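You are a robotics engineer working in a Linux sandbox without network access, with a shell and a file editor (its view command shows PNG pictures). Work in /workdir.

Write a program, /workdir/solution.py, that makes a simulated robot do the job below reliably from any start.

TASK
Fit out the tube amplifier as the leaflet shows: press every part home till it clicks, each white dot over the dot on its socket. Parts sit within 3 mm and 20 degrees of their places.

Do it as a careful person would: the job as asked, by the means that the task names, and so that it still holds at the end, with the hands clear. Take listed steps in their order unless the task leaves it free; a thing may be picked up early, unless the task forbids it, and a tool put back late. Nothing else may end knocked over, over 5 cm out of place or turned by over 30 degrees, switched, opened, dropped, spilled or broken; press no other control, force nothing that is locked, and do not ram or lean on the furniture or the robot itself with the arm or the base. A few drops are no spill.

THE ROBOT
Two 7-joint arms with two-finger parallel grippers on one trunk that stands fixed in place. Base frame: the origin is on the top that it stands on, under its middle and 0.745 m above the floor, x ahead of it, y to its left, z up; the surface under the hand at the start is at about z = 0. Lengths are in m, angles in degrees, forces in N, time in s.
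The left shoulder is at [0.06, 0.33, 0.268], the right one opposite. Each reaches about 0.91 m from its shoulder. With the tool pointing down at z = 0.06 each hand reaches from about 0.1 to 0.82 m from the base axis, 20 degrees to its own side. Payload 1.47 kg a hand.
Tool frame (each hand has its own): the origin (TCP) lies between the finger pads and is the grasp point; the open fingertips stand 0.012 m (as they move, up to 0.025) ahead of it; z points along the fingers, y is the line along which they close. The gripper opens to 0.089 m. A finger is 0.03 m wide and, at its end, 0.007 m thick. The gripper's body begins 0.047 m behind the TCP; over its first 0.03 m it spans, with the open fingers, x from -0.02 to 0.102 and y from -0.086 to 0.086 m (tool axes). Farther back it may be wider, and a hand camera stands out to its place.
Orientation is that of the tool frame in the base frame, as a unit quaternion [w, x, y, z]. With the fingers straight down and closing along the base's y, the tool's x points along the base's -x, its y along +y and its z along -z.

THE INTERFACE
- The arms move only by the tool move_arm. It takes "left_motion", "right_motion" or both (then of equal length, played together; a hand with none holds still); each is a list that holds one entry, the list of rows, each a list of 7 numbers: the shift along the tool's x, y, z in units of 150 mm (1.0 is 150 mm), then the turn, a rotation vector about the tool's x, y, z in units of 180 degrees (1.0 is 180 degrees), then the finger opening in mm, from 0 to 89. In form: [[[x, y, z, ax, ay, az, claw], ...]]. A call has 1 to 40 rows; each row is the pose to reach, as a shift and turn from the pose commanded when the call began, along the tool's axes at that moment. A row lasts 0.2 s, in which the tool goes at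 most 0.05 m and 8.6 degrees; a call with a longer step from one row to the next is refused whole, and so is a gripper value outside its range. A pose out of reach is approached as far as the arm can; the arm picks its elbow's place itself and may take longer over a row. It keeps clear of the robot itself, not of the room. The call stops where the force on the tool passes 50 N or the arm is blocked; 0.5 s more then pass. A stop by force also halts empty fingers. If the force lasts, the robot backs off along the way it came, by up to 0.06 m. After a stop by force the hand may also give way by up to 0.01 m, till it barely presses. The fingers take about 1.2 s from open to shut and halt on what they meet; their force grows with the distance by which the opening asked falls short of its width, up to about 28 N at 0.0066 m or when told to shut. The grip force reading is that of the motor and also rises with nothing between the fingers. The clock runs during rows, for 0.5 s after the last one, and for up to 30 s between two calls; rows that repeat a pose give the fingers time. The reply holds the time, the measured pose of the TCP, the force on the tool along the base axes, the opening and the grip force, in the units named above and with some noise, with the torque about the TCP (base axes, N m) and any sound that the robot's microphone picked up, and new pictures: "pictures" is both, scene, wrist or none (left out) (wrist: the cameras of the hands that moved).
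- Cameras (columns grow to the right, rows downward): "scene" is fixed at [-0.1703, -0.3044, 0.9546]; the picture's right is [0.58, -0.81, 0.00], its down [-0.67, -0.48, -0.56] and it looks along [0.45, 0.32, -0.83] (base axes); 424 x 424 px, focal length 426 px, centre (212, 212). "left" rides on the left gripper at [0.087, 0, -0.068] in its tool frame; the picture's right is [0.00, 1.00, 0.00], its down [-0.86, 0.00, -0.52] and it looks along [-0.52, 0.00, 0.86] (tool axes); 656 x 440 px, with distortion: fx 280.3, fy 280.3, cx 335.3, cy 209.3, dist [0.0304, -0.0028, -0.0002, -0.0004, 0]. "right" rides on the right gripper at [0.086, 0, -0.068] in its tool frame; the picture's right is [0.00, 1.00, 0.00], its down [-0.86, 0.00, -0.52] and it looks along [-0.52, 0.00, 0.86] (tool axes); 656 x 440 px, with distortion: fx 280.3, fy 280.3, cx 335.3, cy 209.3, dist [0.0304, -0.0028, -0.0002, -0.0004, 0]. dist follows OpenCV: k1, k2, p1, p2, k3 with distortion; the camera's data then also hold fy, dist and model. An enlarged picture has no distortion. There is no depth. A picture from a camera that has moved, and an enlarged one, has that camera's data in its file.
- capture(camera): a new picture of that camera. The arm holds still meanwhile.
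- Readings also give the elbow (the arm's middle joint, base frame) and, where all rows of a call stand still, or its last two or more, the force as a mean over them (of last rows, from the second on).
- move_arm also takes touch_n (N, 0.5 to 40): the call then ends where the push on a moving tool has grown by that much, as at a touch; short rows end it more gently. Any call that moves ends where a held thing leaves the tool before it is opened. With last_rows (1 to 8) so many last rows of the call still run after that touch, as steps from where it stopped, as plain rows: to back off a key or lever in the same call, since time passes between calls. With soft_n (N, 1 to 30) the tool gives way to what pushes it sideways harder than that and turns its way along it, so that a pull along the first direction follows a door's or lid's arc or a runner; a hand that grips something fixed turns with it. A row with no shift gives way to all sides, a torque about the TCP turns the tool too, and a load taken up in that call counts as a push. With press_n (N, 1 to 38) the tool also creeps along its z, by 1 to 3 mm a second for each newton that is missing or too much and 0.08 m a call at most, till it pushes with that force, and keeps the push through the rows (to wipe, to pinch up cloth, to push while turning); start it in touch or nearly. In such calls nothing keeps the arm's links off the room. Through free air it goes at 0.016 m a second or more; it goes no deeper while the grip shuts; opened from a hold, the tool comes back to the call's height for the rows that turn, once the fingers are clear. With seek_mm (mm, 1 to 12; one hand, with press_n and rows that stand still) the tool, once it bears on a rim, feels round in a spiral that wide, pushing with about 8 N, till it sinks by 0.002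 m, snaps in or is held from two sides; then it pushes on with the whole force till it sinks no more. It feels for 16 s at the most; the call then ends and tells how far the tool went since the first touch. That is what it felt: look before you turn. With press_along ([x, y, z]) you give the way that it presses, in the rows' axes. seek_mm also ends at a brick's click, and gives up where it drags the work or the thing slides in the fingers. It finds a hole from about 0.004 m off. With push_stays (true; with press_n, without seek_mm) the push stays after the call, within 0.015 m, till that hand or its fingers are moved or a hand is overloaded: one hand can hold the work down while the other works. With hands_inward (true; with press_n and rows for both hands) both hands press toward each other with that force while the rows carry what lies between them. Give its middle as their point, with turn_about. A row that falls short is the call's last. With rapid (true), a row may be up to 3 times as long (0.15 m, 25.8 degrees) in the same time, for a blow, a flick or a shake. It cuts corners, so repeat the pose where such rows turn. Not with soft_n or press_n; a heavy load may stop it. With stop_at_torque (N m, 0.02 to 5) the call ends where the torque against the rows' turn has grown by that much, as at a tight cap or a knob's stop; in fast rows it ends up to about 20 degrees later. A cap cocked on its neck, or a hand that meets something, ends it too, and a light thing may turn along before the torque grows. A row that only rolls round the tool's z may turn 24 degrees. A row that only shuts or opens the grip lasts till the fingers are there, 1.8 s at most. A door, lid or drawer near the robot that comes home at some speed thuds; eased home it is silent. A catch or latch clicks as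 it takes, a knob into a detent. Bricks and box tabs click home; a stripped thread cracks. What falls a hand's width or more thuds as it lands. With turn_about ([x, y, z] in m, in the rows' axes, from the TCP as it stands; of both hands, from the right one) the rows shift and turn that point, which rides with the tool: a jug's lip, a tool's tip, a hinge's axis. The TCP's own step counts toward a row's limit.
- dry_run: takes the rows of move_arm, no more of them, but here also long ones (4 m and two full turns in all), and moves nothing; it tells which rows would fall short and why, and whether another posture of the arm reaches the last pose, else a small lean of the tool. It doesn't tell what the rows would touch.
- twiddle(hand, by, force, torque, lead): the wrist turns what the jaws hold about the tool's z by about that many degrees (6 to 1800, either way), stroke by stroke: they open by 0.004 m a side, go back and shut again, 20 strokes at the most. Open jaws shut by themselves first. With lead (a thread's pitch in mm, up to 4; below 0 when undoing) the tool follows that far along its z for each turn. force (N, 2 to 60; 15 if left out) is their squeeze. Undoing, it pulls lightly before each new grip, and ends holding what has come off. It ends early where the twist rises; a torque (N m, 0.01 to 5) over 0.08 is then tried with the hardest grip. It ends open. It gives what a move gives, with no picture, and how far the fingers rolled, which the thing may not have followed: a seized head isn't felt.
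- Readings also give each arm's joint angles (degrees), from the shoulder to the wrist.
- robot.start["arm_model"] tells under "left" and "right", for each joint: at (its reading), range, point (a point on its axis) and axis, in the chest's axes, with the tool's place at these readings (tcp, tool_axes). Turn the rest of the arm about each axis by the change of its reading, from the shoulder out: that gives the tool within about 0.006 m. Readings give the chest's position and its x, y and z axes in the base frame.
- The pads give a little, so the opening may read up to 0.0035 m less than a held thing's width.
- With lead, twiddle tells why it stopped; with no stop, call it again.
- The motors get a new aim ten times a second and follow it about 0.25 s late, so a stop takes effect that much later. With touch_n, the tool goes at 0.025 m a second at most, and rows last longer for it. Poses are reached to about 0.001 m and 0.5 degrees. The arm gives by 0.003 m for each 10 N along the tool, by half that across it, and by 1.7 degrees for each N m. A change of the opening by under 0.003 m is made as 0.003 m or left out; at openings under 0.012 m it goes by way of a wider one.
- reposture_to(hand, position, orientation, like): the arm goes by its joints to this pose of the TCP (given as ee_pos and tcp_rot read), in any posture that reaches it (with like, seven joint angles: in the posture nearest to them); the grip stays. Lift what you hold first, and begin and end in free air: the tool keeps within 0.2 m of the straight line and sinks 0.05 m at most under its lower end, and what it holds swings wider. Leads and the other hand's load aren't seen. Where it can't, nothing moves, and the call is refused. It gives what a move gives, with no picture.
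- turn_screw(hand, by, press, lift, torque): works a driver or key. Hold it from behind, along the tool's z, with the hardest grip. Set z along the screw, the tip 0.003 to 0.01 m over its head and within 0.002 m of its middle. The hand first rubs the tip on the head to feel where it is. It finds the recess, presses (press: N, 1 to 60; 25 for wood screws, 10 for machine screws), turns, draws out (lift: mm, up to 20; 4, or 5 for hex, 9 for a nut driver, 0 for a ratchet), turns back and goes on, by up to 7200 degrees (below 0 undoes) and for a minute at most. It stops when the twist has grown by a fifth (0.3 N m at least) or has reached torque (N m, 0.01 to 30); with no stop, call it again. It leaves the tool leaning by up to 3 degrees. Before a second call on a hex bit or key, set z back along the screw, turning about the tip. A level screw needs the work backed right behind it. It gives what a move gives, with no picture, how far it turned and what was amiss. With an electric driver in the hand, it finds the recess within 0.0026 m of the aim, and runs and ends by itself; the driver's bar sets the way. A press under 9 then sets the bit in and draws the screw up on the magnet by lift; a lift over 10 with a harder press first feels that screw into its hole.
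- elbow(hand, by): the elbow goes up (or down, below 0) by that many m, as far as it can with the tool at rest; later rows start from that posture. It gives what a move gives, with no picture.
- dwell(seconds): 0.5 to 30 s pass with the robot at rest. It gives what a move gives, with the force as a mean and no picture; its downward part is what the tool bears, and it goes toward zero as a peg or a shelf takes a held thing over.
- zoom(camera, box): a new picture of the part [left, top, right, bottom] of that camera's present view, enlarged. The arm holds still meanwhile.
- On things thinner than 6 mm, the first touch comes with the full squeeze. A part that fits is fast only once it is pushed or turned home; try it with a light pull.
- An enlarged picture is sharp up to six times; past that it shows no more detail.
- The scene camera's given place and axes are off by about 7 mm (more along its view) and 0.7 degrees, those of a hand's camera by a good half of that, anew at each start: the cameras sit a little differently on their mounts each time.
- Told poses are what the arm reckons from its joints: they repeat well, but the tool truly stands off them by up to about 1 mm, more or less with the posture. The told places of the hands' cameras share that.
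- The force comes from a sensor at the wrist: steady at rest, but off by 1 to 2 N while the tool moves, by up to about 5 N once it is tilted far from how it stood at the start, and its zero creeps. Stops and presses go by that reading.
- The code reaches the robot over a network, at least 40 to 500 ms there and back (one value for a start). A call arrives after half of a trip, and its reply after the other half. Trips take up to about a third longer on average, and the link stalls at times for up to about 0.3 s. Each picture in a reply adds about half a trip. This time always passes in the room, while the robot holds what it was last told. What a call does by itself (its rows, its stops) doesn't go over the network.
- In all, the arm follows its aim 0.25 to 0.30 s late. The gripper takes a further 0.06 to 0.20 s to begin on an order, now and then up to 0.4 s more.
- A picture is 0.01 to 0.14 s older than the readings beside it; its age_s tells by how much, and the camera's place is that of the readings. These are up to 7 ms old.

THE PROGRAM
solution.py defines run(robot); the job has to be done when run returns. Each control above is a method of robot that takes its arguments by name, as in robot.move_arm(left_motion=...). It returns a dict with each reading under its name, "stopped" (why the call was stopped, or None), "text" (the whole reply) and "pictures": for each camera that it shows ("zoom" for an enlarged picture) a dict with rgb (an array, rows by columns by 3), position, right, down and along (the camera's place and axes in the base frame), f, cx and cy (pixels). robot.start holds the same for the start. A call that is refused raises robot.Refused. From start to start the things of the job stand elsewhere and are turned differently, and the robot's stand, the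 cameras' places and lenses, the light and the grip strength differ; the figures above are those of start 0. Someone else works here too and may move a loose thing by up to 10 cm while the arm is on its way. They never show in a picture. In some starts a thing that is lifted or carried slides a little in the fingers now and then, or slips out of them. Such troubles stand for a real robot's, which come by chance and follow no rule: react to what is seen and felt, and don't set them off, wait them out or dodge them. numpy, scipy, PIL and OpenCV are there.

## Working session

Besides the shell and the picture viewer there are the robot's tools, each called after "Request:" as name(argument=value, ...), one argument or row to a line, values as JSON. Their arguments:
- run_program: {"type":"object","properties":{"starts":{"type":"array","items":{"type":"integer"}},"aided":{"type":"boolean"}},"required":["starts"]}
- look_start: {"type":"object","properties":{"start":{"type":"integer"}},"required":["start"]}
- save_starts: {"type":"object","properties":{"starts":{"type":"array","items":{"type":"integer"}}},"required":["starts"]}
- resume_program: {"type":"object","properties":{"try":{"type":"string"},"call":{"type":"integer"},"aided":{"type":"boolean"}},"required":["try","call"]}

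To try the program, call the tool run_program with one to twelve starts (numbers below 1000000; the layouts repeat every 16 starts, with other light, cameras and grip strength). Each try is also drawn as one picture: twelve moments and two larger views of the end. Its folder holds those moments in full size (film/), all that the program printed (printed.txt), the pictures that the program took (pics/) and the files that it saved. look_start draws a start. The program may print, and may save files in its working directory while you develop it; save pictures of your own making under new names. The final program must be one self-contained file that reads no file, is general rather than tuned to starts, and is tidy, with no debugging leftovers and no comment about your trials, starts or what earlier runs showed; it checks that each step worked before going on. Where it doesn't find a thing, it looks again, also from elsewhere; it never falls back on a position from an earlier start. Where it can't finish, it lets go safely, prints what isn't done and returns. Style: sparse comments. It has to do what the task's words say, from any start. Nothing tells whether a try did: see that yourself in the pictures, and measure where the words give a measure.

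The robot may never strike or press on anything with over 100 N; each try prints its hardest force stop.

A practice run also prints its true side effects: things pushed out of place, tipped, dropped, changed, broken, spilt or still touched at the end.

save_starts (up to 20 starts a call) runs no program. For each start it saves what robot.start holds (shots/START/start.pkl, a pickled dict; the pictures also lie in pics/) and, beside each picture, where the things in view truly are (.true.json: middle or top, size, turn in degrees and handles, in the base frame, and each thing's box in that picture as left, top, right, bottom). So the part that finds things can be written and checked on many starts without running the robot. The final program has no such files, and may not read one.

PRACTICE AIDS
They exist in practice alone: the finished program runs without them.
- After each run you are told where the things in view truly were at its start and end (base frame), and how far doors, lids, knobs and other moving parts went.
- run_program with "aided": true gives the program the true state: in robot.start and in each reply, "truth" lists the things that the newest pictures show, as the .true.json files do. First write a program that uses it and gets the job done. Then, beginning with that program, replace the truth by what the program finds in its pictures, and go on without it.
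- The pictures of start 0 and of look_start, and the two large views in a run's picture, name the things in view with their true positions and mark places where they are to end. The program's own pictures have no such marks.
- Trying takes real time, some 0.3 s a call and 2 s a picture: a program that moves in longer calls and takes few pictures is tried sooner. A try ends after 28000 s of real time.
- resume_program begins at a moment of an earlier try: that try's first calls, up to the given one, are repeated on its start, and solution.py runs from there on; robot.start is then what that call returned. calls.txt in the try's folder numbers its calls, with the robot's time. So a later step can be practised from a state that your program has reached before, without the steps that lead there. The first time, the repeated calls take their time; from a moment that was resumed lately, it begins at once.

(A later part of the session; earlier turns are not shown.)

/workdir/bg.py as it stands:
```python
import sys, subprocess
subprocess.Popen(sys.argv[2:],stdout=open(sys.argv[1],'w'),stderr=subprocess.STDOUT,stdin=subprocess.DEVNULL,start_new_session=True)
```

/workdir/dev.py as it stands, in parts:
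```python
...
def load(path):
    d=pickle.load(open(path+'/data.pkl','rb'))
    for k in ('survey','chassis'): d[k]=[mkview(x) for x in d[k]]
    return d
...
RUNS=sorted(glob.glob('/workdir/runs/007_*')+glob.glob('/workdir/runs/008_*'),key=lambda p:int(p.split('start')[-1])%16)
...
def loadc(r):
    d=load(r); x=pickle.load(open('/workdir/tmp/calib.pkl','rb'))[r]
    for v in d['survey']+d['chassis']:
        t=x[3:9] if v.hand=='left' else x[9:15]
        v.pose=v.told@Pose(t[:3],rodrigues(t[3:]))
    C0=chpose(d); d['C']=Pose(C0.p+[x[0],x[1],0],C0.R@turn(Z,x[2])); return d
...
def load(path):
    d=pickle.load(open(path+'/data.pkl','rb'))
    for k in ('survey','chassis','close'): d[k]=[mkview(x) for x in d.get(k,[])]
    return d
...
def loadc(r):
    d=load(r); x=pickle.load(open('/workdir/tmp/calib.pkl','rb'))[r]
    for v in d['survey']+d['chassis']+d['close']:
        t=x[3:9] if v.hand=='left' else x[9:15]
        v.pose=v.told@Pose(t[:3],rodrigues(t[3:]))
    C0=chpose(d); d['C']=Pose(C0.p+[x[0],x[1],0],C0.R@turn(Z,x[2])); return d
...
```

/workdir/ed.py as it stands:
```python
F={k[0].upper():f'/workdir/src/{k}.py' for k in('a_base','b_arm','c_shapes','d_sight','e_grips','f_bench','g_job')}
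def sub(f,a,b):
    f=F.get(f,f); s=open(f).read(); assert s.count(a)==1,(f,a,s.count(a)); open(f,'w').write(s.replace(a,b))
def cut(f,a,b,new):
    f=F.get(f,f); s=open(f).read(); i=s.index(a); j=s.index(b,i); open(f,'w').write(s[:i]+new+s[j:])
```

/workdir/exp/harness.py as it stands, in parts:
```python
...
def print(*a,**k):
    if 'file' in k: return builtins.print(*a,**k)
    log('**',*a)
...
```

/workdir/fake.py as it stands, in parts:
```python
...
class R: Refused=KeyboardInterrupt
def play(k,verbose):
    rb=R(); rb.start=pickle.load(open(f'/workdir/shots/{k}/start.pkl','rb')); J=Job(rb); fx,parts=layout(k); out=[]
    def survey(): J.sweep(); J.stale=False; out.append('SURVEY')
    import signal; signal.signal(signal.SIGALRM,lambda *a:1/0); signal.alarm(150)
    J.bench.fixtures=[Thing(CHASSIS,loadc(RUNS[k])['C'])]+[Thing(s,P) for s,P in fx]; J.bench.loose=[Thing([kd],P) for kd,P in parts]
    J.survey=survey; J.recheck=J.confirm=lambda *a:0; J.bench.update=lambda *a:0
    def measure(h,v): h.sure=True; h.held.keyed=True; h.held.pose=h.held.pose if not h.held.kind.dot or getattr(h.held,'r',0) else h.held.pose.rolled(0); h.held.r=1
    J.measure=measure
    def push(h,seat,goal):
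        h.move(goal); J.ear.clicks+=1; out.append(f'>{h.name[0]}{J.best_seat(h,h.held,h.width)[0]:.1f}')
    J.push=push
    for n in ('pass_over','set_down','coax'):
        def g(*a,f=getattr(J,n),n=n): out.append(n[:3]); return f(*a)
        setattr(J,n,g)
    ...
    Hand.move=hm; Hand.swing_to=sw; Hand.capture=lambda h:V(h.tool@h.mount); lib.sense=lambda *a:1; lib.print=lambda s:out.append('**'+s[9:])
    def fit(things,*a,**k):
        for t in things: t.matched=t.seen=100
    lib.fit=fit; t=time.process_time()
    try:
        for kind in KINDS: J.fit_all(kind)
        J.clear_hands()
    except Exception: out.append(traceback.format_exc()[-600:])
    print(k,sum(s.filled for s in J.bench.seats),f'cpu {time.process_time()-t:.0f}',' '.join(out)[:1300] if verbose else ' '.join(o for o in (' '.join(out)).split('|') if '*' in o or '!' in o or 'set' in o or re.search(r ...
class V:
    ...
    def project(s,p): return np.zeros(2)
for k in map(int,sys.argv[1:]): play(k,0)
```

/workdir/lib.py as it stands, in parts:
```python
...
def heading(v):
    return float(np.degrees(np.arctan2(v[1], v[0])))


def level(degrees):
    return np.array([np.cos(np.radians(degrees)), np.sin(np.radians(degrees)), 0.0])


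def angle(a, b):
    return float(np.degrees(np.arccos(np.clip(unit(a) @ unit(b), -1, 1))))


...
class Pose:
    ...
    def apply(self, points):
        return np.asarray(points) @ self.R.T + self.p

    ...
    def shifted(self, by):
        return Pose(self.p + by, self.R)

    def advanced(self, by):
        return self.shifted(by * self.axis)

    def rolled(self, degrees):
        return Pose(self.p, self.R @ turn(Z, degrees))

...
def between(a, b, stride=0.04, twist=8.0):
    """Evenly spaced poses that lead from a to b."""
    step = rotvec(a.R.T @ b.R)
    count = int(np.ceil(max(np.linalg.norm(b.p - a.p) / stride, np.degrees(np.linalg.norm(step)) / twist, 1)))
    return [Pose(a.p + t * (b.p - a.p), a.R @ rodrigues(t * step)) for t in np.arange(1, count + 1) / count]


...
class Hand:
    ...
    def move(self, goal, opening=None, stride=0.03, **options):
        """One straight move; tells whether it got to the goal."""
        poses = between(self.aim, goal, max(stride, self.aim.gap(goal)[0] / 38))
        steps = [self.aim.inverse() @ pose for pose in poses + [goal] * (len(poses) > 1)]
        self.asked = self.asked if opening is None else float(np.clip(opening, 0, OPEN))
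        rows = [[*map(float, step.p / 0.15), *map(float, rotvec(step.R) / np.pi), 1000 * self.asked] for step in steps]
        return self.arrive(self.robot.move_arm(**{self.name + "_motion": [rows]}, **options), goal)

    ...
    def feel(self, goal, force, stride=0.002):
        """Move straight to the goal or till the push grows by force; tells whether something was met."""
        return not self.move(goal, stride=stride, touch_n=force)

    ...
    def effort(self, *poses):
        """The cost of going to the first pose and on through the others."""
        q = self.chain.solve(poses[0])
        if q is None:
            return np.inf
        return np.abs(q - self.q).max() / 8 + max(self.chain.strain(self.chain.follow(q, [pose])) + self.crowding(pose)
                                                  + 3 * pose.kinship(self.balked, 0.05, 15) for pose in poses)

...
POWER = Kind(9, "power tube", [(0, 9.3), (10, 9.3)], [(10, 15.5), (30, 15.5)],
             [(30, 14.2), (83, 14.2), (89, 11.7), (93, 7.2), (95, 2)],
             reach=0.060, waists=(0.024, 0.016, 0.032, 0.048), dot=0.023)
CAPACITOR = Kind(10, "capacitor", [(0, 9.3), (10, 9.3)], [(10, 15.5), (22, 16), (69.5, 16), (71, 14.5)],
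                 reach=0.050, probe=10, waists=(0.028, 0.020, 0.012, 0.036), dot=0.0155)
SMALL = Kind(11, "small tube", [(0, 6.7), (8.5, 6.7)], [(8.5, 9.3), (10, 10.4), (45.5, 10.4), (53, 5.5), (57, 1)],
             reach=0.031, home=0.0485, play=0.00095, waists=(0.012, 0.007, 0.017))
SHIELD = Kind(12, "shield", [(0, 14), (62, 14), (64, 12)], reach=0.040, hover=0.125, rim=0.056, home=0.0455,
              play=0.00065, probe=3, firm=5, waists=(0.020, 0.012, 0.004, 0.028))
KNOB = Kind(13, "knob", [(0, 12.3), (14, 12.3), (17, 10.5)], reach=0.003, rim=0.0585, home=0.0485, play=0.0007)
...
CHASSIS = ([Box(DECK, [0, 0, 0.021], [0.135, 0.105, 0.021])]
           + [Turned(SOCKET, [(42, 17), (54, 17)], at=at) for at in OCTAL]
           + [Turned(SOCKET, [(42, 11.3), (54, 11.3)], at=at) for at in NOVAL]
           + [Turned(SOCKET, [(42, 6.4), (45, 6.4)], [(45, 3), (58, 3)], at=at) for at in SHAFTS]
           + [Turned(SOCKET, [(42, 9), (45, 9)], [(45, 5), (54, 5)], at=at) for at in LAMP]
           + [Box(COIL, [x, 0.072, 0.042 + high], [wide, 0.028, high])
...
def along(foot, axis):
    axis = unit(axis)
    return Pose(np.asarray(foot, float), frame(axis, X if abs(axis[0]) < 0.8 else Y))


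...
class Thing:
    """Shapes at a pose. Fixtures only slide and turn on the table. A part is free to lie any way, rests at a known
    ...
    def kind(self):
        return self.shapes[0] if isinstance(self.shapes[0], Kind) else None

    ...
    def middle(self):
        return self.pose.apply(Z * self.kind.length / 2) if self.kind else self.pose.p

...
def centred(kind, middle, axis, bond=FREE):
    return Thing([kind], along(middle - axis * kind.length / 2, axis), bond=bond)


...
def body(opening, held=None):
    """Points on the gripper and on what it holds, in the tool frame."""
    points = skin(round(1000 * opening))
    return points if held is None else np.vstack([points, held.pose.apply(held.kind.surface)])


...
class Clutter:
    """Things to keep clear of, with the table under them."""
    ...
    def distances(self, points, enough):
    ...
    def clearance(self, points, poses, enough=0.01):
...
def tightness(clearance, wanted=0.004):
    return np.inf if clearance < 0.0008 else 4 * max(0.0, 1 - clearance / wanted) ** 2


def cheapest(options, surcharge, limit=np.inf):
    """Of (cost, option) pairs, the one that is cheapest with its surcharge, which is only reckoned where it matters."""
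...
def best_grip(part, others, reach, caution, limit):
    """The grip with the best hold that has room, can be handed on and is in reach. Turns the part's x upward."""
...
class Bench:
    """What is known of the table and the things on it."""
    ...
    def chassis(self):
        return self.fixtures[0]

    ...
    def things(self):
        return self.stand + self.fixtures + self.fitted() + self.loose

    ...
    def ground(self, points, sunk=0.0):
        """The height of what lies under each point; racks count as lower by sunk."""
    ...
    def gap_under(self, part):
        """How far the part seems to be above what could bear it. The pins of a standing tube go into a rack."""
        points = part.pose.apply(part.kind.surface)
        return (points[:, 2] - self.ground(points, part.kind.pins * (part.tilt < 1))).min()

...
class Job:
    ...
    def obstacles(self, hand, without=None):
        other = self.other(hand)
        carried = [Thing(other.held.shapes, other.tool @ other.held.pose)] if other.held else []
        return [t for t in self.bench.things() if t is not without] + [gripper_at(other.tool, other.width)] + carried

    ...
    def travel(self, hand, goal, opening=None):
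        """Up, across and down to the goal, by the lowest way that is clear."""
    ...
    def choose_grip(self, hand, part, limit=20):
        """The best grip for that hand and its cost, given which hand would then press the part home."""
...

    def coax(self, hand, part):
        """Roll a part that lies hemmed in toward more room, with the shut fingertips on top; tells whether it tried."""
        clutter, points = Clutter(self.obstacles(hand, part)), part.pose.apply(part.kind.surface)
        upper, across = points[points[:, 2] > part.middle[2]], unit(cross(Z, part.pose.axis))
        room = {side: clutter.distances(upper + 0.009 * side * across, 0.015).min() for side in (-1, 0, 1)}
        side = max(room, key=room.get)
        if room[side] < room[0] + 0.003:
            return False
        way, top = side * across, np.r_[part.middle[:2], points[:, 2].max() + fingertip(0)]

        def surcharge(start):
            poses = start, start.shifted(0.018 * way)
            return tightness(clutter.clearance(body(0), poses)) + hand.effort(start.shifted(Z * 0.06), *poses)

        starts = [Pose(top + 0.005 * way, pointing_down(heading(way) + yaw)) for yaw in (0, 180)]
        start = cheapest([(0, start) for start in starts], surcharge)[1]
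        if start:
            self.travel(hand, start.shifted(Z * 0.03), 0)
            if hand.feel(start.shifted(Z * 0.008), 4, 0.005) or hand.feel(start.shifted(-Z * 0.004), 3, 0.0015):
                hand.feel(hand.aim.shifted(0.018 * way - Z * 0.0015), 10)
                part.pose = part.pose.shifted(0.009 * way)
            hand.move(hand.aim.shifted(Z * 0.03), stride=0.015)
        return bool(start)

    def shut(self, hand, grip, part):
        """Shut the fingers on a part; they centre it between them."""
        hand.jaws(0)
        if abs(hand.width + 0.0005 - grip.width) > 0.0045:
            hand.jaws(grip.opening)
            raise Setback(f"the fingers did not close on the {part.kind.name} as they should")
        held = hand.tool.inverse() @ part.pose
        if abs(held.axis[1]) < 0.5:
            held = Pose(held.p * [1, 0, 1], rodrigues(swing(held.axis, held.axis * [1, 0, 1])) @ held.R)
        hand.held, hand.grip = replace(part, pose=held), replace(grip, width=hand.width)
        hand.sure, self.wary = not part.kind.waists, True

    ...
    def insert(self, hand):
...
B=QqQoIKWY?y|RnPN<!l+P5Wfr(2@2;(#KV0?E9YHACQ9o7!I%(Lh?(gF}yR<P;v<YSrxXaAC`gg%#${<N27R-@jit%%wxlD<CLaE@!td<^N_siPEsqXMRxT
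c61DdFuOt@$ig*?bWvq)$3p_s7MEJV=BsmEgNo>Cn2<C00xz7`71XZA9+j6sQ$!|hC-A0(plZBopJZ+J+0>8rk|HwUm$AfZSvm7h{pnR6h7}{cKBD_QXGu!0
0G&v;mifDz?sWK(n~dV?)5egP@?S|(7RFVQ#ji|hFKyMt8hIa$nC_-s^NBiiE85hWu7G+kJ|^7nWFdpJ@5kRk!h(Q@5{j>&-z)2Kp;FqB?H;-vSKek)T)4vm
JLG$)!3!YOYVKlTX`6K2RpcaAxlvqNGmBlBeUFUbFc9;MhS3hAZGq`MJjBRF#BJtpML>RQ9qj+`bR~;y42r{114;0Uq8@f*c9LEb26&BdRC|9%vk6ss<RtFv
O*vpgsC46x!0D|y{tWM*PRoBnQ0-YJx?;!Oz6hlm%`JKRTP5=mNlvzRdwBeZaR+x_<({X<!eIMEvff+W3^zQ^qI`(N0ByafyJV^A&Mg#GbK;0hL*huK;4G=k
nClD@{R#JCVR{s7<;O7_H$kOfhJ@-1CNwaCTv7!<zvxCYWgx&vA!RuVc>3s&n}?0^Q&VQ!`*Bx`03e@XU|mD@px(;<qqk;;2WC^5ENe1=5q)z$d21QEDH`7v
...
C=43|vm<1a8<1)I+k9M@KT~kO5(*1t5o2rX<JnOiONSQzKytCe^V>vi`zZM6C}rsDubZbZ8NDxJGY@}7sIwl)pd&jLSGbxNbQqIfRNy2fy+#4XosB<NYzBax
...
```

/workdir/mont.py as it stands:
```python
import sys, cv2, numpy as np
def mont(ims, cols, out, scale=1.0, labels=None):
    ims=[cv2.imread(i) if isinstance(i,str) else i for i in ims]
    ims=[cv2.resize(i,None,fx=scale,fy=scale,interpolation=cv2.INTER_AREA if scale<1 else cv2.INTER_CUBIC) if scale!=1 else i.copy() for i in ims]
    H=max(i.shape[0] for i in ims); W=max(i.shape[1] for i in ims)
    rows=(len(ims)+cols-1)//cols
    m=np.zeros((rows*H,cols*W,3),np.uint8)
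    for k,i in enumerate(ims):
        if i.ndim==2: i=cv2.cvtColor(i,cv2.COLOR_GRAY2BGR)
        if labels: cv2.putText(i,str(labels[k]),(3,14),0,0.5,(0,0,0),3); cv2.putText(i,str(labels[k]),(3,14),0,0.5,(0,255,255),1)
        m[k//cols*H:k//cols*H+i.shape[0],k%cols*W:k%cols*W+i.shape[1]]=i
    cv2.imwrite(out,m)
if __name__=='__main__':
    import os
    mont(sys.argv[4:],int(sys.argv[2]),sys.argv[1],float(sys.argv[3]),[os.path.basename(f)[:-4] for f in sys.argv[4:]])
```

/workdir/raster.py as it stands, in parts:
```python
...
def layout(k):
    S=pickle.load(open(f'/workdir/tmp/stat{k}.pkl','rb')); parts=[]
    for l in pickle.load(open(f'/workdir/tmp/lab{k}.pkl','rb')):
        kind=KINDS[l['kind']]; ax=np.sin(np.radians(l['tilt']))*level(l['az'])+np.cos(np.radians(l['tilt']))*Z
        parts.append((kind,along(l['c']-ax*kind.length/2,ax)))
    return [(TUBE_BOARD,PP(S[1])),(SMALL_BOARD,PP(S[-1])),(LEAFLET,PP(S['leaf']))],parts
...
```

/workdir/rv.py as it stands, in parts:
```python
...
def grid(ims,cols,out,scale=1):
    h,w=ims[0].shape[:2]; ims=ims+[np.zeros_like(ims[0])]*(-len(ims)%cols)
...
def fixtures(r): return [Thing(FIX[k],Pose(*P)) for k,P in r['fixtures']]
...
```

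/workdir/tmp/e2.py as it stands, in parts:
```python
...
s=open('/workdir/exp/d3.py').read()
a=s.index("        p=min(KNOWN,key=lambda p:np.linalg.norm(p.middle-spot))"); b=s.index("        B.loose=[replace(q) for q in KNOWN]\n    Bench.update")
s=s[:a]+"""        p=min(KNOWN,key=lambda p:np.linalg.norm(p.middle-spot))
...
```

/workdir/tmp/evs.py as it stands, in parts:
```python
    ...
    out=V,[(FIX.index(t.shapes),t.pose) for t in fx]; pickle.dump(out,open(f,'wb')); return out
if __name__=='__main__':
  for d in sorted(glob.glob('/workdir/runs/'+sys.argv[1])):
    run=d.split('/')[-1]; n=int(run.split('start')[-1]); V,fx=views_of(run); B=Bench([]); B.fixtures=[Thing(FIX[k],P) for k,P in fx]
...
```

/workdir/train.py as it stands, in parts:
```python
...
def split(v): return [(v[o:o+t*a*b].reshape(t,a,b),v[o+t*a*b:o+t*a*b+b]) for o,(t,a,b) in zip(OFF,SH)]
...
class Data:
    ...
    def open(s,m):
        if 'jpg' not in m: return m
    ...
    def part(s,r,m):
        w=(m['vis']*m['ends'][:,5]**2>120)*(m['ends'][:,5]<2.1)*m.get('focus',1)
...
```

```bash
cd /workdir; export OMP_NUM_THREADS=1; cat > tmp/l1.py <<'E'
import sys; sys.path.insert(0,'/workdir')
from raster import layout, loadc, RUNS
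from lib import *
np.set_printoptions(precision=0,suppress=True,linewidth=200)
for k in range(16):
    fx,parts=layout(k); C=loadc(RUNS[k])['C']; P=np.array([Q.apply(Z*kd.length/2) for kd,Q in parts])*1000
    print(k,'C',C.p[:2]*1000,round(heading(C.R[:,0])),*[(len(s),(Q.p[:2]*1000).round().astype(int).tolist(),round(heading(Q.R[:,0]))) for s,Q in fx],'x',P[:,0].min().round(),P[:,0].max().round(),'y',P[:,1].min().round(),P[:,1].max().round(),'up',sum(angle(Q.axis,Z)<10 and bool(kd.waists) for kd,Q in parts))
E
python3 tmp/l1.py; tail -qn 1 tmp/mk1.log tmp/mk2.log
```

```text
0 C [297. 159.] 177 (3, [334, 454], -90) (2, [335, -154], -90) (2, [591, 180], -91) x 151.0 571.0 y -284.0 578.0 up 2
1 C [282. 137.] -91 (3, [335, 455], -90) (2, [334, -155], -90) (2, [594, 150], -90) x 173.0 577.0 y -283.0 535.0 up 2
2 C [315. -50.] -90 (3, [334, 274], -88) (2, [336, -354], -90) (2, [594, -49], -90) x 186.0 549.0 y -370.0 376.0 up 1
3 C [309. 107.] 8 (3, [335, 406], -90) (2, [336, -222], -88) (2, [593, 100], -90) x 142.0 484.0 y -316.0 534.0 up 1
4 C [210. 125.] -174 (3, [279, 403], -92) (2, [285, -205], -90) (2, [544, 100], -90) x 101.0 502.0 y -333.0 632.0 up 2
5 C [295. 148.] -92 (3, [324, 452], -92) (2, [334, -150], -88) (2, [595, 151], -90) x 152.0 571.0 y -190.0 554.0 up 0
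6 C [283.  54.] -92 (3, [277, 365], -93) (2, [335, -254], -90) (2, [599, -1], -91) x 162.0 555.0 y -337.0 459.0 up 3
7 C [238.   6.] -89 (3, [285, 306], -90) (2, [285, -305], -90) (2, [552, 0], -90) x 174.0 528.0 y -414.0 520.0 up 0
8 C [206. -33.] 180 (3, [284, 260], -92) (2, [288, -354], -90) (2, [544, -50], -90) x 171.0 416.0 y -469.0 375.0 up 1
9 C [315. 150.] -90 (3, [334, 454], -90) (2, [335, -159], -90) (2, [595, 151], -90) x 192.0 580.0 y -294.0 698.0 up 0
10 C [251.  -5.] -92 (3, [285, 305], -90) (2, [285, -305], -90) (2, [544, 0], -90) x 167.0 537.0 y -416.0 593.0 up 0
11 C [236. 108.] 2 (3, [285, 405], -90) (2, [285, -196], -92) (2, [552, 108], -89) x 164.0 488.0 y -304.0 531.0 up 1
12 C [265. 100.] -90 (3, [285, 405], -90) (2, [285, -204], -90) (2, [552, 99], -89) x 121.0 515.0 y -325.0 474.0 up 0
13 C [332. 120.] 175 (3, [334, 405], -90) (2, [334, -209], -91) (2, [604, 108], -90) x 212.0 578.0 y -329.0 535.0 up 2
14 C [322.  45.] 2 (3, [335, 355], -90) (2, [335, -254], -90) (2, [602, 34], -89) x 156.0 578.0 y -315.0 483.0 up 0
15 C [254. -47.] -156 (3, [335, 255], -90) (2, [335, -355], -90) (2, [594, -51], -90) x 158.0 567.0 y -463.0 518.0 up 0
034_start134 268 229 115 bad [3142. 6619. 9004.]
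037_start151 229 227 86 bad [ 3871.   8787.  12969.2]
```

```bash
cd /workdir; export OMP_NUM_THREADS=1; python3 - <<'E'
from ed import *
sub('fake.py',"def play(k,verbose):\n    rb=R(); rb.start=pickle.load(open(f'/workdir/shots/{k}/start.pkl','rb')); J=Job(rb); fx,parts=layout(k); out=[]\n",'''def shuffle(B,seed):
    r=np.random.default_rng(seed); L=B.fixtures[3].pose.p; d=np.array([r.choice([.548,.597])-L[0],r.choice([-.05,0,.05,.1,.15])-L[1],0])
    for t in B.fixtures+B.loose: t.pose=t.pose.shifted(d)
    old=B.chassis.pose; turned=r.choice([0,0,180])+r.normal(0,2); B.chassis.pose=old.rolled(turned)
    def room(p): return Clutter([t for t in B.things() if t is not p],table=-1).distances(p.pose.apply(p.kind.surface),.02).min()
    hard=Clutter(B.stand+B.fixtures[:1],table=-1); moved=[]
    for p in B.loose:
        if hard.distances(p.pose.apply(p.kind.surface),.01).min()<0 or not .1<p.middle[0]<.6 or not -.5<p.middle[1]<.7 or r.random()<.35:
            while 1:
                k=p.kind; a=level(r.uniform(0,360)) if k.waists or r.random()<.2 else Z; m=np.array([r.uniform(.1,.58),r.uniform(-.48,.68),0]); g=B.ground(along(m-a*k.length/2,a).apply(k.surface))
                if np.ptp(g)>0 or g[0]>.011: continue
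                m[2]=g[0]+(k.length/2 if a[2] else k.radius); p.pose=along(m-a*k.length/2,a); c=room(p)
                if c>.0003 and (c<.004 or r.random()<.1): break
    return f'd{(d*1000).round()[:2]} C{(B.chassis.pose.p*1000).round()[:2]}{heading(B.chassis.pose.R[:,0]):.0f}'
def play(seed,verbose):
    k=seed%16; rb=R(); rb.start=pickle.load(open(f'/workdir/shots/{k}/start.pkl','rb')); J=Job(rb); fx,parts=layout(k); out=[]
''')
sub('fake.py',"    J.survey=survey;","    tag=shuffle(J.bench,seed) if seed>15 else ''\n    J.survey=survey;")
sub('fake.py',"print(k,sum(s.filled for s in J.bench.seats),f'cpu {time.process_time()-t:.0f}',","print(seed,tag,sum(s.filled for s in J.bench.seats),f'cpu {time.process_time()-t:.0f}',[(p.kind.name[:3],(p.middle*1000).round().astype(int).tolist()) for p in J.bench.loose][:4],")
sub('fake.py',"signal.alarm(150)","signal.alarm(400)")
sub('fake.py',"""' '.join(o for o in (' '.join(out)).split('|') if '*' in o or '!' in o or 'set' in o or re.search(r'[a-zA-Z][4-9]\\.|[a-zA-Z]1\\d\\.',o))[:900],flush=True)""","""' '.join(o for o in (' '.join(out)).split('|') if '*' in o or '!' in o or 'Trace' in o or 'File' in o)[:420],flush=True)""")
sub('fake.py',"for k in map(int,sys.argv[1:]): play(k,0)","if __name__=='__main__':\n    for k in sys.argv[1:]: play(int(k.strip('v')),'v' in k)")
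E
timeout 570 python3 fake.py 16 17 18 19 20 21; tail -qn 1 tmp/mk1.log tmp/mk2.log
```

```text
16 d[   6. -130.] C[303.  30.]-1 17 cpu 63 []  sma rW3.2 pas >l2.0 !short **the fingers met something beside the small tube !short **the fingers met something beside the small tube 
17 d[3. 0.] C[285. 138.]-92 17 cpu 34 [] 
18 d[ 3. 49.] C[318.  -0.]-89 17 cpu 48 [] 
19 d[  4. -50.] C[313.  57.]9 17 cpu 43 [] 
20 d[  53. -100.] C[263.  26.]-171 17 cpu 45 [] 
21 d[-47. -51.] C[248.  98.]-95 17 cpu 49 [] 
034_start139 257 246 102 bad [2942.  5580.  9820.3]
037_start157 262 259 88 bad [ 2367.   6449.8 10751. ]
```

```bash
cd /workdir; export OMP_NUM_THREADS=1; python3 bg.py tmp/fk1.log python3 fake.py 22 23 24 25 26 27 28 29 30 31; timeout 570 python3 fake.py 32 33 34 35 36 37 38 39; cat tmp/fk1.log; tail -qn 1 tmp/mk1.log tmp/mk2.log
```

```text
32 d[   6. -230.] C[303. -70.]-4 14 cpu 140 [('sma', [328, 67, 10]), ('shi', [338, -228, 14]), ('kno', [488, 0, 8])]  sma lW1.4 pas >r2.0 coa **there is no room to grip the small tube coa **there is no room to grip the small tube coa **there is no room to grip the small tube coa **there is no room to grip the small tube coa **there is no room to grip the small tube coa **there is no room to grip the small tube coa **there is no room to grip the small tube coa **there is no room to grip the small tube coa **there is no room to grip 
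33 d[   3. -100.] C[285.  38.]-90 17 cpu 43 [] 
34 d[-46.  -1.] C[269. -50.]-85 17 cpu 54 [] 
35 d[ -45. -100.] C[264.   7.]-169 17 cpu 44 [] 
36 d[   4. -150.] C[214. -24.]-174 17 cpu 33 [] 
37 d[-47. -51.] C[248.  98.]-94 17 cpu 36 [] 
38 d[-51.  51.] C[232. 105.]-90 17 cpu 64 [] 
39 d[45. 50.] C[284.  56.]-89 17 cpu 40 [] 
22 d[-2.  1.] C[281.  55.]-94 17 cpu 58 [] 
23 d[ -4. 100.] C[235. 106.]-89 17 cpu 49 [] 
24 d[ 4. 50.] C[210.  16.]-3 16 cpu 208 [('pow', [228, 148, 16])]  pow lW1.4 pas >r2.0 coa coa **there is no room to grip the power tube coa **there is no room to grip the power tube coa **there is no room to grip the power tube coa **there is no room to grip the power tube coa **there is no room to grip the power tube coa **there is no room to grip the power tube coa **there is no room to grip the power tube coa **there is no room to grip the power tube coa **there is no room to g
25 d[   2. -200.] C[317. -51.]89 17 cpu 41 [] 
26 d[53. 50.] C[305.  46.]-90 17 cpu 36 [] 
27 d[-4. -8.] C[232. 100.]4 17 cpu 36 [] 
034_start143 269 266 92 bad [ 3469.5  7506.  11587.4]
037_start158 291 259 137 bad [ 2382.   6566.2 10994.1]
```

```bash
cd /workdir; export OMP_NUM_THREADS=1; cat tmp/fk1.log | tail -n 4 | cut -c1-300; cat > tmp/plan.py <<'E'
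import sys; sys.path.insert(0,'/workdir')
from fake import *
from rv import grid
def top(B,c,half=.11,px=440):
    im=np.full((px,px,3),255,np.uint8); f=lambda P:np.c_[(c[1]+half-P[:,1]),(c[0]+half-P[:,0])]*px/2/half
    S=[(t.pose.apply(m),s.label) for t in B.things() for s in t.shapes for m in getattr(s,'meshes',[s.corners])]
    for P,l in sorted(S,key=lambda x:x[0][:,2].max() if x[1] not in (0,5) else -1):
        h=cv2.convexHull(f(P).astype(np.int32)); cv2.fillConvexPoly(im,h,[(230,230,230),(150,200,230),(90,140,200),(150,150,150),(60,60,60),(200,255,255),(0,160,0),0,(0,100,255),(0,0,255),(255,100,0),(255,255,0),(150,255,150),(0,255,255),(255,150,255)][l]); cv2.polylines(im,[h],1,(0,0,0))
    return im
def bench(seed):
    k=seed%16; rb=R(); rb.start=pickle.load(open(f'/workdir/shots/{k}/start.pkl','rb')); J=Job(rb); fx,parts=layout(k)
    J.bench.fixtures=[Thing(CHASSIS,loadc(RUNS[k])['C'])]+[Thing(s,P) for s,P in fx]; J.bench.loose=[Thing([kd],P) for kd,P in parts]; shuffle(J.bench,seed); return J
if __name__=='__main__':
    grid([top(bench(int(a.split(':')[0])).bench,np.array(a.split(':')[1:],float)/1000) for a in sys.argv[1:]],3,'/workdir/tmp/o.png',.8)
E
python3 tmp/plan.py 24:228:148 32:328:67
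```

```text
24 d[ 4. 50.] C[210.  16.]-3 16 cpu 208 [('pow', [228, 148, 16])]  pow lW1.4 pas >r2.0 coa coa **there is no room to grip the power tube coa **there is no room to grip the power tube coa **there is no room to grip the power tube coa **there is no room to grip the power tube coa **there is no room to
25 d[   2. -200.] C[317. -51.]89 17 cpu 41 [] 
26 d[53. 50.] C[305.  46.]-90 17 cpu 36 [] 
27 d[-4. -8.] C[232. 100.]4 17 cpu 36 [] 
```

View /workdir/tmp/o.png

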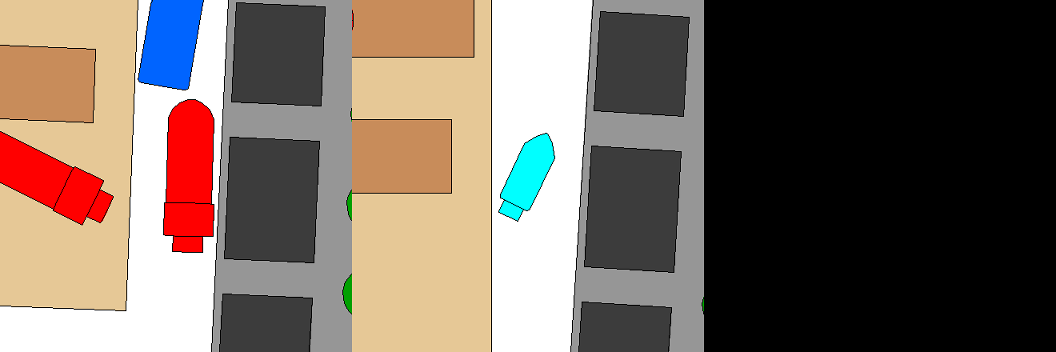

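```bash
cd /workdir; export OMP_NUM_THREADS=1; tail -qn 1 tmp/mk1.log tmp/mk2.log; ps aux | grep -c "mkds\|fake"; cat > tmp/wall.py <<'E'
import sys; sys.path.insert(0,'/workdir')
from lib import *
C=Thing(CHASSIS,Pose(np.array([.3,0,0])))
for kind in (POWER,CAPACITOR,SMALL,SHIELD,KNOB):
  for a in ((0,25,60) if kind.waists else (None,)):
    out=[]
    for gap in (0,3,6,9,12,16,20,25,30):
        ax=level(a) if kind.waists else Z; p=centred(kind,np.array([.3,.2,kind.radius if kind.waists else kind.length/2]),ax); p.pose=p.pose.shifted(Y*(.105+gap/1000-p.pose.apply(kind.surface)[:,1].min()))
        c,g=best_grip(p,[C],lambda g:0,1,20); out.append(f'{gap}:'+(f'{g.use[0]}{c:.0f}@{angle((p.pose@g.tool).axis,-Z):.0f}' if g else '-'))
    print(kind.name[:5],a,*out,flush=True)
E
python3 tmp/wall.py
```

```text
034_start143 269 266 92 bad [ 3469.5  7506.  11587.4]
037_start158 291 259 137 bad [ 2382.   6566.2 10994.1]
2
power 0 0:- 3:- 6:- 9:- 12:- 16:w3@25 20:w2@25 25:w2@25 30:w2@25
power 25 0:s5@22 3:s5@10 6:w3@25 9:w3@25 12:w3@25 16:w2@25 20:w2@25 25:w1@19 30:w1@15
power 60 0:w2@12 3:w2@12 6:w1@26 9:w1@26 12:w1@25 16:w1@25 20:w1@25 25:w1@25 30:w1@25
capac 0 0:s4@15 3:s4@15 6:s4@15 9:s4@15 12:s4@15 16:w3@25 20:w2@25 25:w2@25 30:w2@25
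capac 25 0:s5@22 3:s5@22 6:s5@15 9:w4@28 12:w3@25 16:w2@25 20:w2@25 25:w2@25 30:w1@15
capac 60 0:w3@25 3:w2@14 6:w1@12 9:w1@12 12:w1@12 16:w1@12 20:w1@7 25:w1@0 30:w1@25
small 0 0:- 3:s5@15 6:s5@15 9:s4@15 12:s4@15 16:s4@15 20:s4@15 25:s4@15 30:s4@15
small 25 0:- 3:- 6:- 9:s7@15 12:s5@15 16:s5@15 20:s4@15 25:s4@15 30:w3@19
small 60 0:s4@20 3:s4@20 6:s4@10 9:s4@0 12:s4@0 16:w3@12 20:w2@15 25:w2@15 30:w2@15
shiel 0 0:s4@15 3:s4@15 6:s4@15 9:s4@15 12:s4@15 16:w4@25 20:w2@25 25:w2@25 30:w2@25
shiel 25 0:s5@22 3:s5@15 6:s5@15 9:s4@15 12:w3@25 16:w2@25 20:w2@25 25:w2@19 30:w1@15
shiel 60 0:s4@0 3:w3@25 6:w2@12 9:w2@12 12:w2@12 16:w2@12 20:w2@12 25:w1@7 30:w1@0
knob None 0:s6@15 3:s5@15 6:s4@15 9:s4@15 12:s4@15 16:s4@15 20:s4@15 25:s4@15 30:s4@15
```

```bash
cd /workdir; export OMP_NUM_THREADS=1; grep -c coax runs/03[47]*/log.txt | grep -v ":0"; tail -n 4 tmp/fk1.log | cut -c1-300; cat > tmp/l2.py <<'E'
import sys; sys.path.insert(0,'/workdir'); sys.path.insert(0,'/workdir/tmp')
from plan import *
ims=[]
for k in range(16):
    B=Bench([]); fx,parts=layout(k); B.fixtures=[Thing(CHASSIS,loadc(RUNS[k])['C'])]+[Thing(s,P) for s,P in fx]; B.loose=[Thing([kd],P) for kd,P in parts]
    ims.append(top(B,B.fixtures[3].pose.p*[0,1,0]+[.33,.05,0],.56,480)[110:370])
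grid(ims,4,'/workdir/tmp/o.png',1)
E
python3 tmp/l2.py
```

```text
runs/034_start136/log.txt:2
27 d[-4. -8.] C[232. 100.]4 17 cpu 36 [] 
28 d[45. 51.] C[310. 152.]-90 17 cpu 49 [] 
29 d[  -7. -158.] C[324. -38.]174 17 cpu 40 [] 
30 d[-54. -34.] C[268.  10.]-180 15 cpu 60 [('sma', [124, -417, 10]), ('shi', [372, -162, 24])]  sma rW1.1 pas >l2.0 coa **there is no room to grip the small tube coa **there is no room to grip the small tube coa **there is no room to grip the small tube **no loose small tube is in sight [sweep [ 0.
```

View /workdir/tmp/o.png

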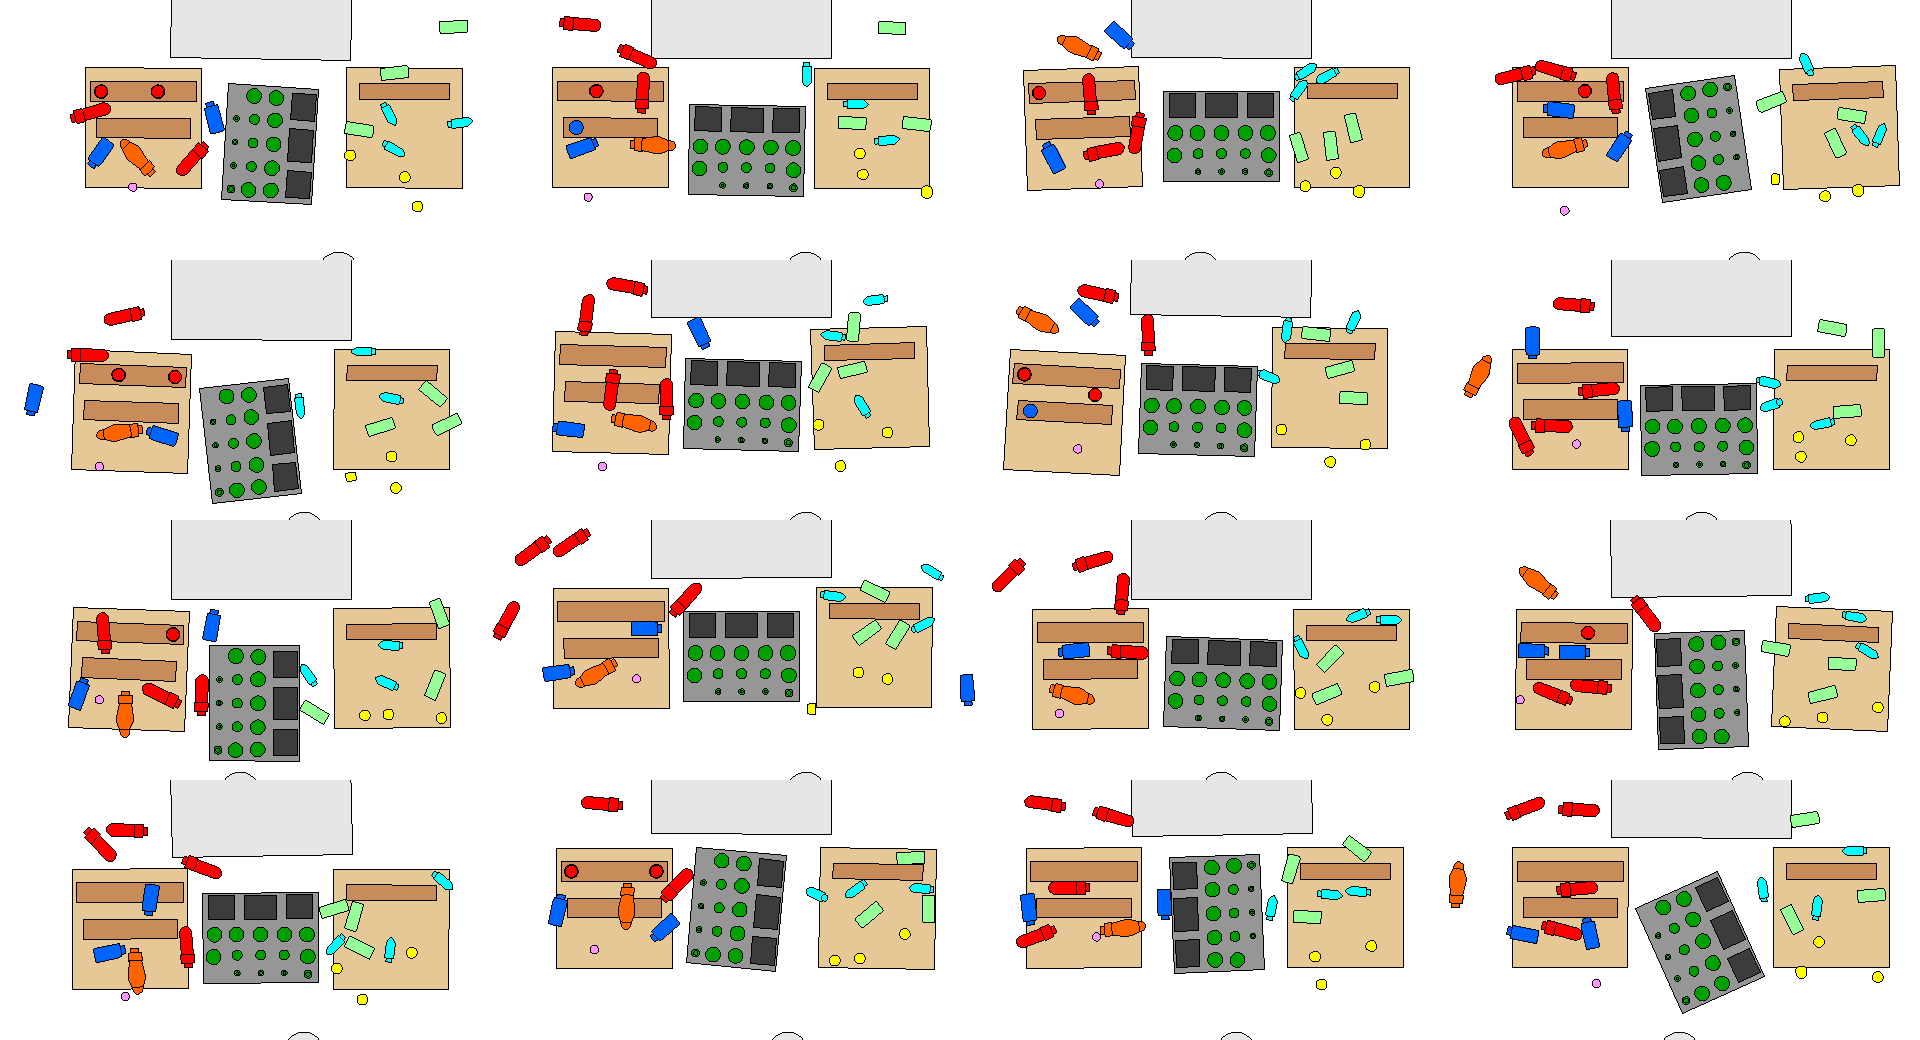

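```bash
cd /workdir; grep -A9 coax runs/034_start136/log.txt | cut -c1-150 | head -30; grep -h -A2 "grip .* w 18.6\|grip .* w 13.4" runs/03*/log.txt | cut -c1-120 | head; cat exp/res.py; sed -n 1,40p exp/d3.py
```

```text
[331 456s] coax left [225.  88.  16.]
[338 468s] fetch power tube
[346 478s] take left [225.  91.  15.] 
[346 478s] coax left [225.  91.  15.]
[353 492s] fetch power tube
[362 506s] take left [225.  97.  15.] 
[369 518s]     grip left waist cost 2.3 lean 15 w 31.0 open 37 F [-0.2  3.1  1.3]
[369 518s]     before true-est [-0.3  2.1 -0.1] tilt 91 92 yaw -93.0 87
[370 519s]     width 32.0 force [-0.5  4.   3.1]
[371 521s] pass_over left
[377 534s]     refind [-2.1 -0.  -0.2 -2.1  0.5  0.3] 0.61 82
[379 538s]     grip right crown cost 0.0 lean 45 w 28.4 open 44 F [ 0.  -0.5 -0.2]
[379 538s]     before true-est [0.  0.6 0.4] tilt 45 45 yaw -174.0 -159
[784 1087s]     grip left waist cost 6.3 lean 38 w 13.4 open 23 F [-0.1  0.   0.1]
[784 1087s]     before true-est [-0.4 -0.2 -2.6] tilt 90 98 yaw 97.0 -89
[785 1088s]     width 15.0 force [-0.1  0.3  3.2]
--
[170 271s]     grip left shift cost 5.2 lean 30 w 18.6 open 35 F [-1.2 -0.3  1.8]
[171 273s]     width 18.6 force [-0.9 -0.5  1.9]
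[179 290s] laid pilot jewel 70
--
[229 379s]     grip right shift cost 5.2 lean 30 w 18.6 open 35 F [ 0.4 -0.5 -0.2]
[230 380s]     width 18.6 force [ 0.3 -0.6 -0.1]
def resumed(robot,run,call,cls=None):
    """a Job in the state that the run had at its last picture up to that call"""
    global SPY
    import sys; sys.path.insert(0,'/workdir'); import vw
    n=int(run.split('start')[-1]); s=pickle.load(open(f'/workdir/shots/{n}/start.pkl','rb')); now=robot.start
    SPY=Spy(robot); SPY.start=s; J=SPY.job=(cls or Job)(SPY); V=[v for v in vw.views('/workdir/runs/'+run) if v['n']<=call]; r=V[-1]
    for h,(tool,w,held) in zip(J.hands,r['hands']):
        if 'left_ee_pos' in now: h.read(now)
        else: h.read(SPY.dwell(seconds=.5))
        h.aim=h.tool; h.asked=0 if held else h.width; v=[v for v in V if v['hand']==h.name][-1]; h.trim=Pose(*v['told']).inverse()@Pose(*v['pose'])
        if held: h.held=Thing([KINDS[held[0]-8]],Pose(*held[1])); h.grip=Grip(0,CROWN,Pose(),h.width,h.width+.016)
    J.bench.fixtures=[Thing([CHASSIS,TUBE_BOARD,SMALL_BOARD,LEAFLET][k],Pose(*P)) for k,P in r['fixtures']]; J.bench.loose=[Thing([KINDS[l-8]],Pose(*P)) for l,P in r['loose']]
    for s,d in zip(J.bench.seats,r['done']): s.filled=s.pressed=s.clicked=d
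    return J
def zoomed(hand,point,size,name):
    v=hand.capture(); u=v.project(point); box=[int(u[0]-size*1.5),int(u[1]-size),int(u[0]+size*1.5),int(u[1]+size)]
    r=SPY.zoom(camera=hand.name,box=box); p=r['pictures']['zoom']; cv2.imwrite(name+'.png',p['rgb'][...,::-1]); pickle.dump(p,open(name+'.pkl','wb'))
CAP=1500
MODE={116:'T',99:'T',105:'T',97:'T',110:'T',120:'S',107:'S',102:'S'}.get(START,'P')
if MODE=='P': ONLY=[SMALL,SHIELD,KNOB,JEWEL]
else:
    KNOWN=labels(START%16); RNG=np.random.default_rng(START); ST=dict(flip=False,want=0)
    if START%16==8:
        for p in KNOWN:
            if p.kind is SHIELD and np.linalg.norm(p.middle[:2]-[.185,-.173])<.02: p.doubt=True
    def flipped(kind,P): return along(P.apply(Z*kind.length),-P.axis)
    def refresh(only=None):
        held=[(h.held.kind,(h.tool@h.held.pose).apply(Z*h.held.kind.length/2)) for h in SPY.job.hands if h.held]; hit=[]
        for p in KNOWN:
            T=[t for t in SPY.truth if NAMES[p.kind.label-8] in t['name'] and not any(k is p.kind and np.linalg.norm(c-t['centre'])<.03 for k,c in held)]
            T=[t for t in T if min((q for q in KNOWN if q.kind is p.kind),key=lambda q:np.linalg.norm(q.middle-t['centre'])) is p]
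            if not T: continue
            t=min(T,key=lambda t:np.linalg.norm(p.middle-t['centre'])); d=np.linalg.norm(p.middle-t['centre'])
            if d>(.12 if p is only else .04): continue
            hit.append(p)
            if d<.002 and abs(t['tilt']-p.tilt)<3 and not getattr(p,'fresh',0): continue
            az=heading(p.pose.axis); o=min((wrap(t['yaw']+k-az) for k in(90,-90)),key=abs)
            if abs(t['tilt']-90)<4 and abs(o)<35: az+=o
            ax=np.sin(np.radians(t['tilt']))*level(az)+np.cos(np.radians(t['tilt']))*Z; log('    oracle',p.kind.name,f'moved {d*1000:.0f} tilt {p.tilt:.0f}->{t["tilt"]} az {o:.0f}')
            p.pose=along(np.array(t['centre'])-ax*p.kind.length/2,ax); p.fresh=0
        return hit
    def EXTRA():
        refresh(); return dict(known=[(p.kind.label,tup(p.pose),id(p),getattr(p,'doubt',False),getattr(p,'fresh',0)) for p in KNOWN],flip=ST['flip'])
    def update(B,views,spot):
        p=min(KNOWN,key=lambda p:np.linalg.norm(p.middle-spot))
        if p not in refresh(p):
            q=replace(p); fit([q],views,(10,8,5,3)); log('    not in truth',p.kind.name,round(q.support,2),(q.middle-p.middle)*1000,getattr(p,'fresh',0))
            if q.support<.6: log('    lost'); KNOWN.remove(p)
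            elif getattr(p,'fresh',0): B.rest(q); p.pose=q.pose; p.fresh=2
        B.loose=[replace(q) for q in KNOWN]
    Bench.update=update
    Job.confirm=lambda J,hand,views:None
    Job.measure=lambda J,hand,views:None
    _gf=grips_for
    def grips_for(kind):
        g,tips,ways=_gf(kind)
        if kind.waists: return g,tips,ways
```

```bash
cd /workdir; export OMP_NUM_THREADS=1; cat > tmp/e2.py <<'E'
import sys; sys.path.insert(0,'/workdir')
from ed import *
cut('G','    def coax(self, hand, part):','    def shut(self, hand, grip, part):','''    def coax(self, hand, part, limit):
        """Shove or roll a part that is hemmed in to where a grip costs less; tells whether there was such a place."""
        bench, lie, options = self.bench, part.pose, []
        clutter, points = Clutter(self.obstacles(hand, part)), lie.apply(part.kind.surface)
        upper = points[points[:, 2] > points[:, 2].min() + 0.003]
        room = min(0, clutter.distances(upper, 0.01).min()) - 0.002
        for line, quarter in itertools.product((lie.axis + 0.01 * X, bench.chassis.pose.R[:, 0]), range(4)):
            way = level(heading(line) + 90 * quarter)
            for far in (0.008, 0.016, 0.028, 0.045, 0.065, 0.09, 0.12, 0.15):
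                if (min(clutter.distances(upper + d * way, 0.01).min() for d in (far - 0.008, far)) < room
                        or bench.gap_under(replace(part, pose=lie.shifted(far * way))) > 0.004):
                    break
                options += [(cost + 20 * far, (start, gearing, way, far)) for cost, start, gearing in strokes(part, way)]

        @functools.cache
        def then(*shift):
            return self.choose_grip(hand, part, limit, lie.shifted(shift))[0]

        def surcharge(option):
            start, gearing, way, far = option
            end = start.shifted(min(gearing * far, 0.018 if gearing > 1 else 1) * way)
            cost = tightness(clutter.clearance(body(0), [start.advanced(-0.03)] + between(start, end, 0.015) + [start]))
            cost += then(*(far * way)) if cost < np.inf else 0
            return cost + hand.effort(start.advanced(-0.06), start, end) if cost < limit else cost

        choice = cheapest(options, surcharge, limit)[1]
        if choice:
            start, gearing, way, far = choice
            stroke = min(gearing * far, 0.018 if gearing > 1 else 1) * way
            self.travel(hand, start.advanced(-0.045), 0)
            if not hand.feel(start.advanced(-0.012), 4, 0.005):
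                hand.feel(start, 3, 0.0015)
            before = hand.aim
            hand.feel(before.shifted(stroke), 10, 0.004)
            part.pose = lie.shifted((hand.tool.p - before.p) * [1, 1, 0] / gearing)
            hand.move(hand.aim.advanced(-0.045), stride=0.015)
        return bool(choice)

''')
E
echo
```

```text
(no output)
```

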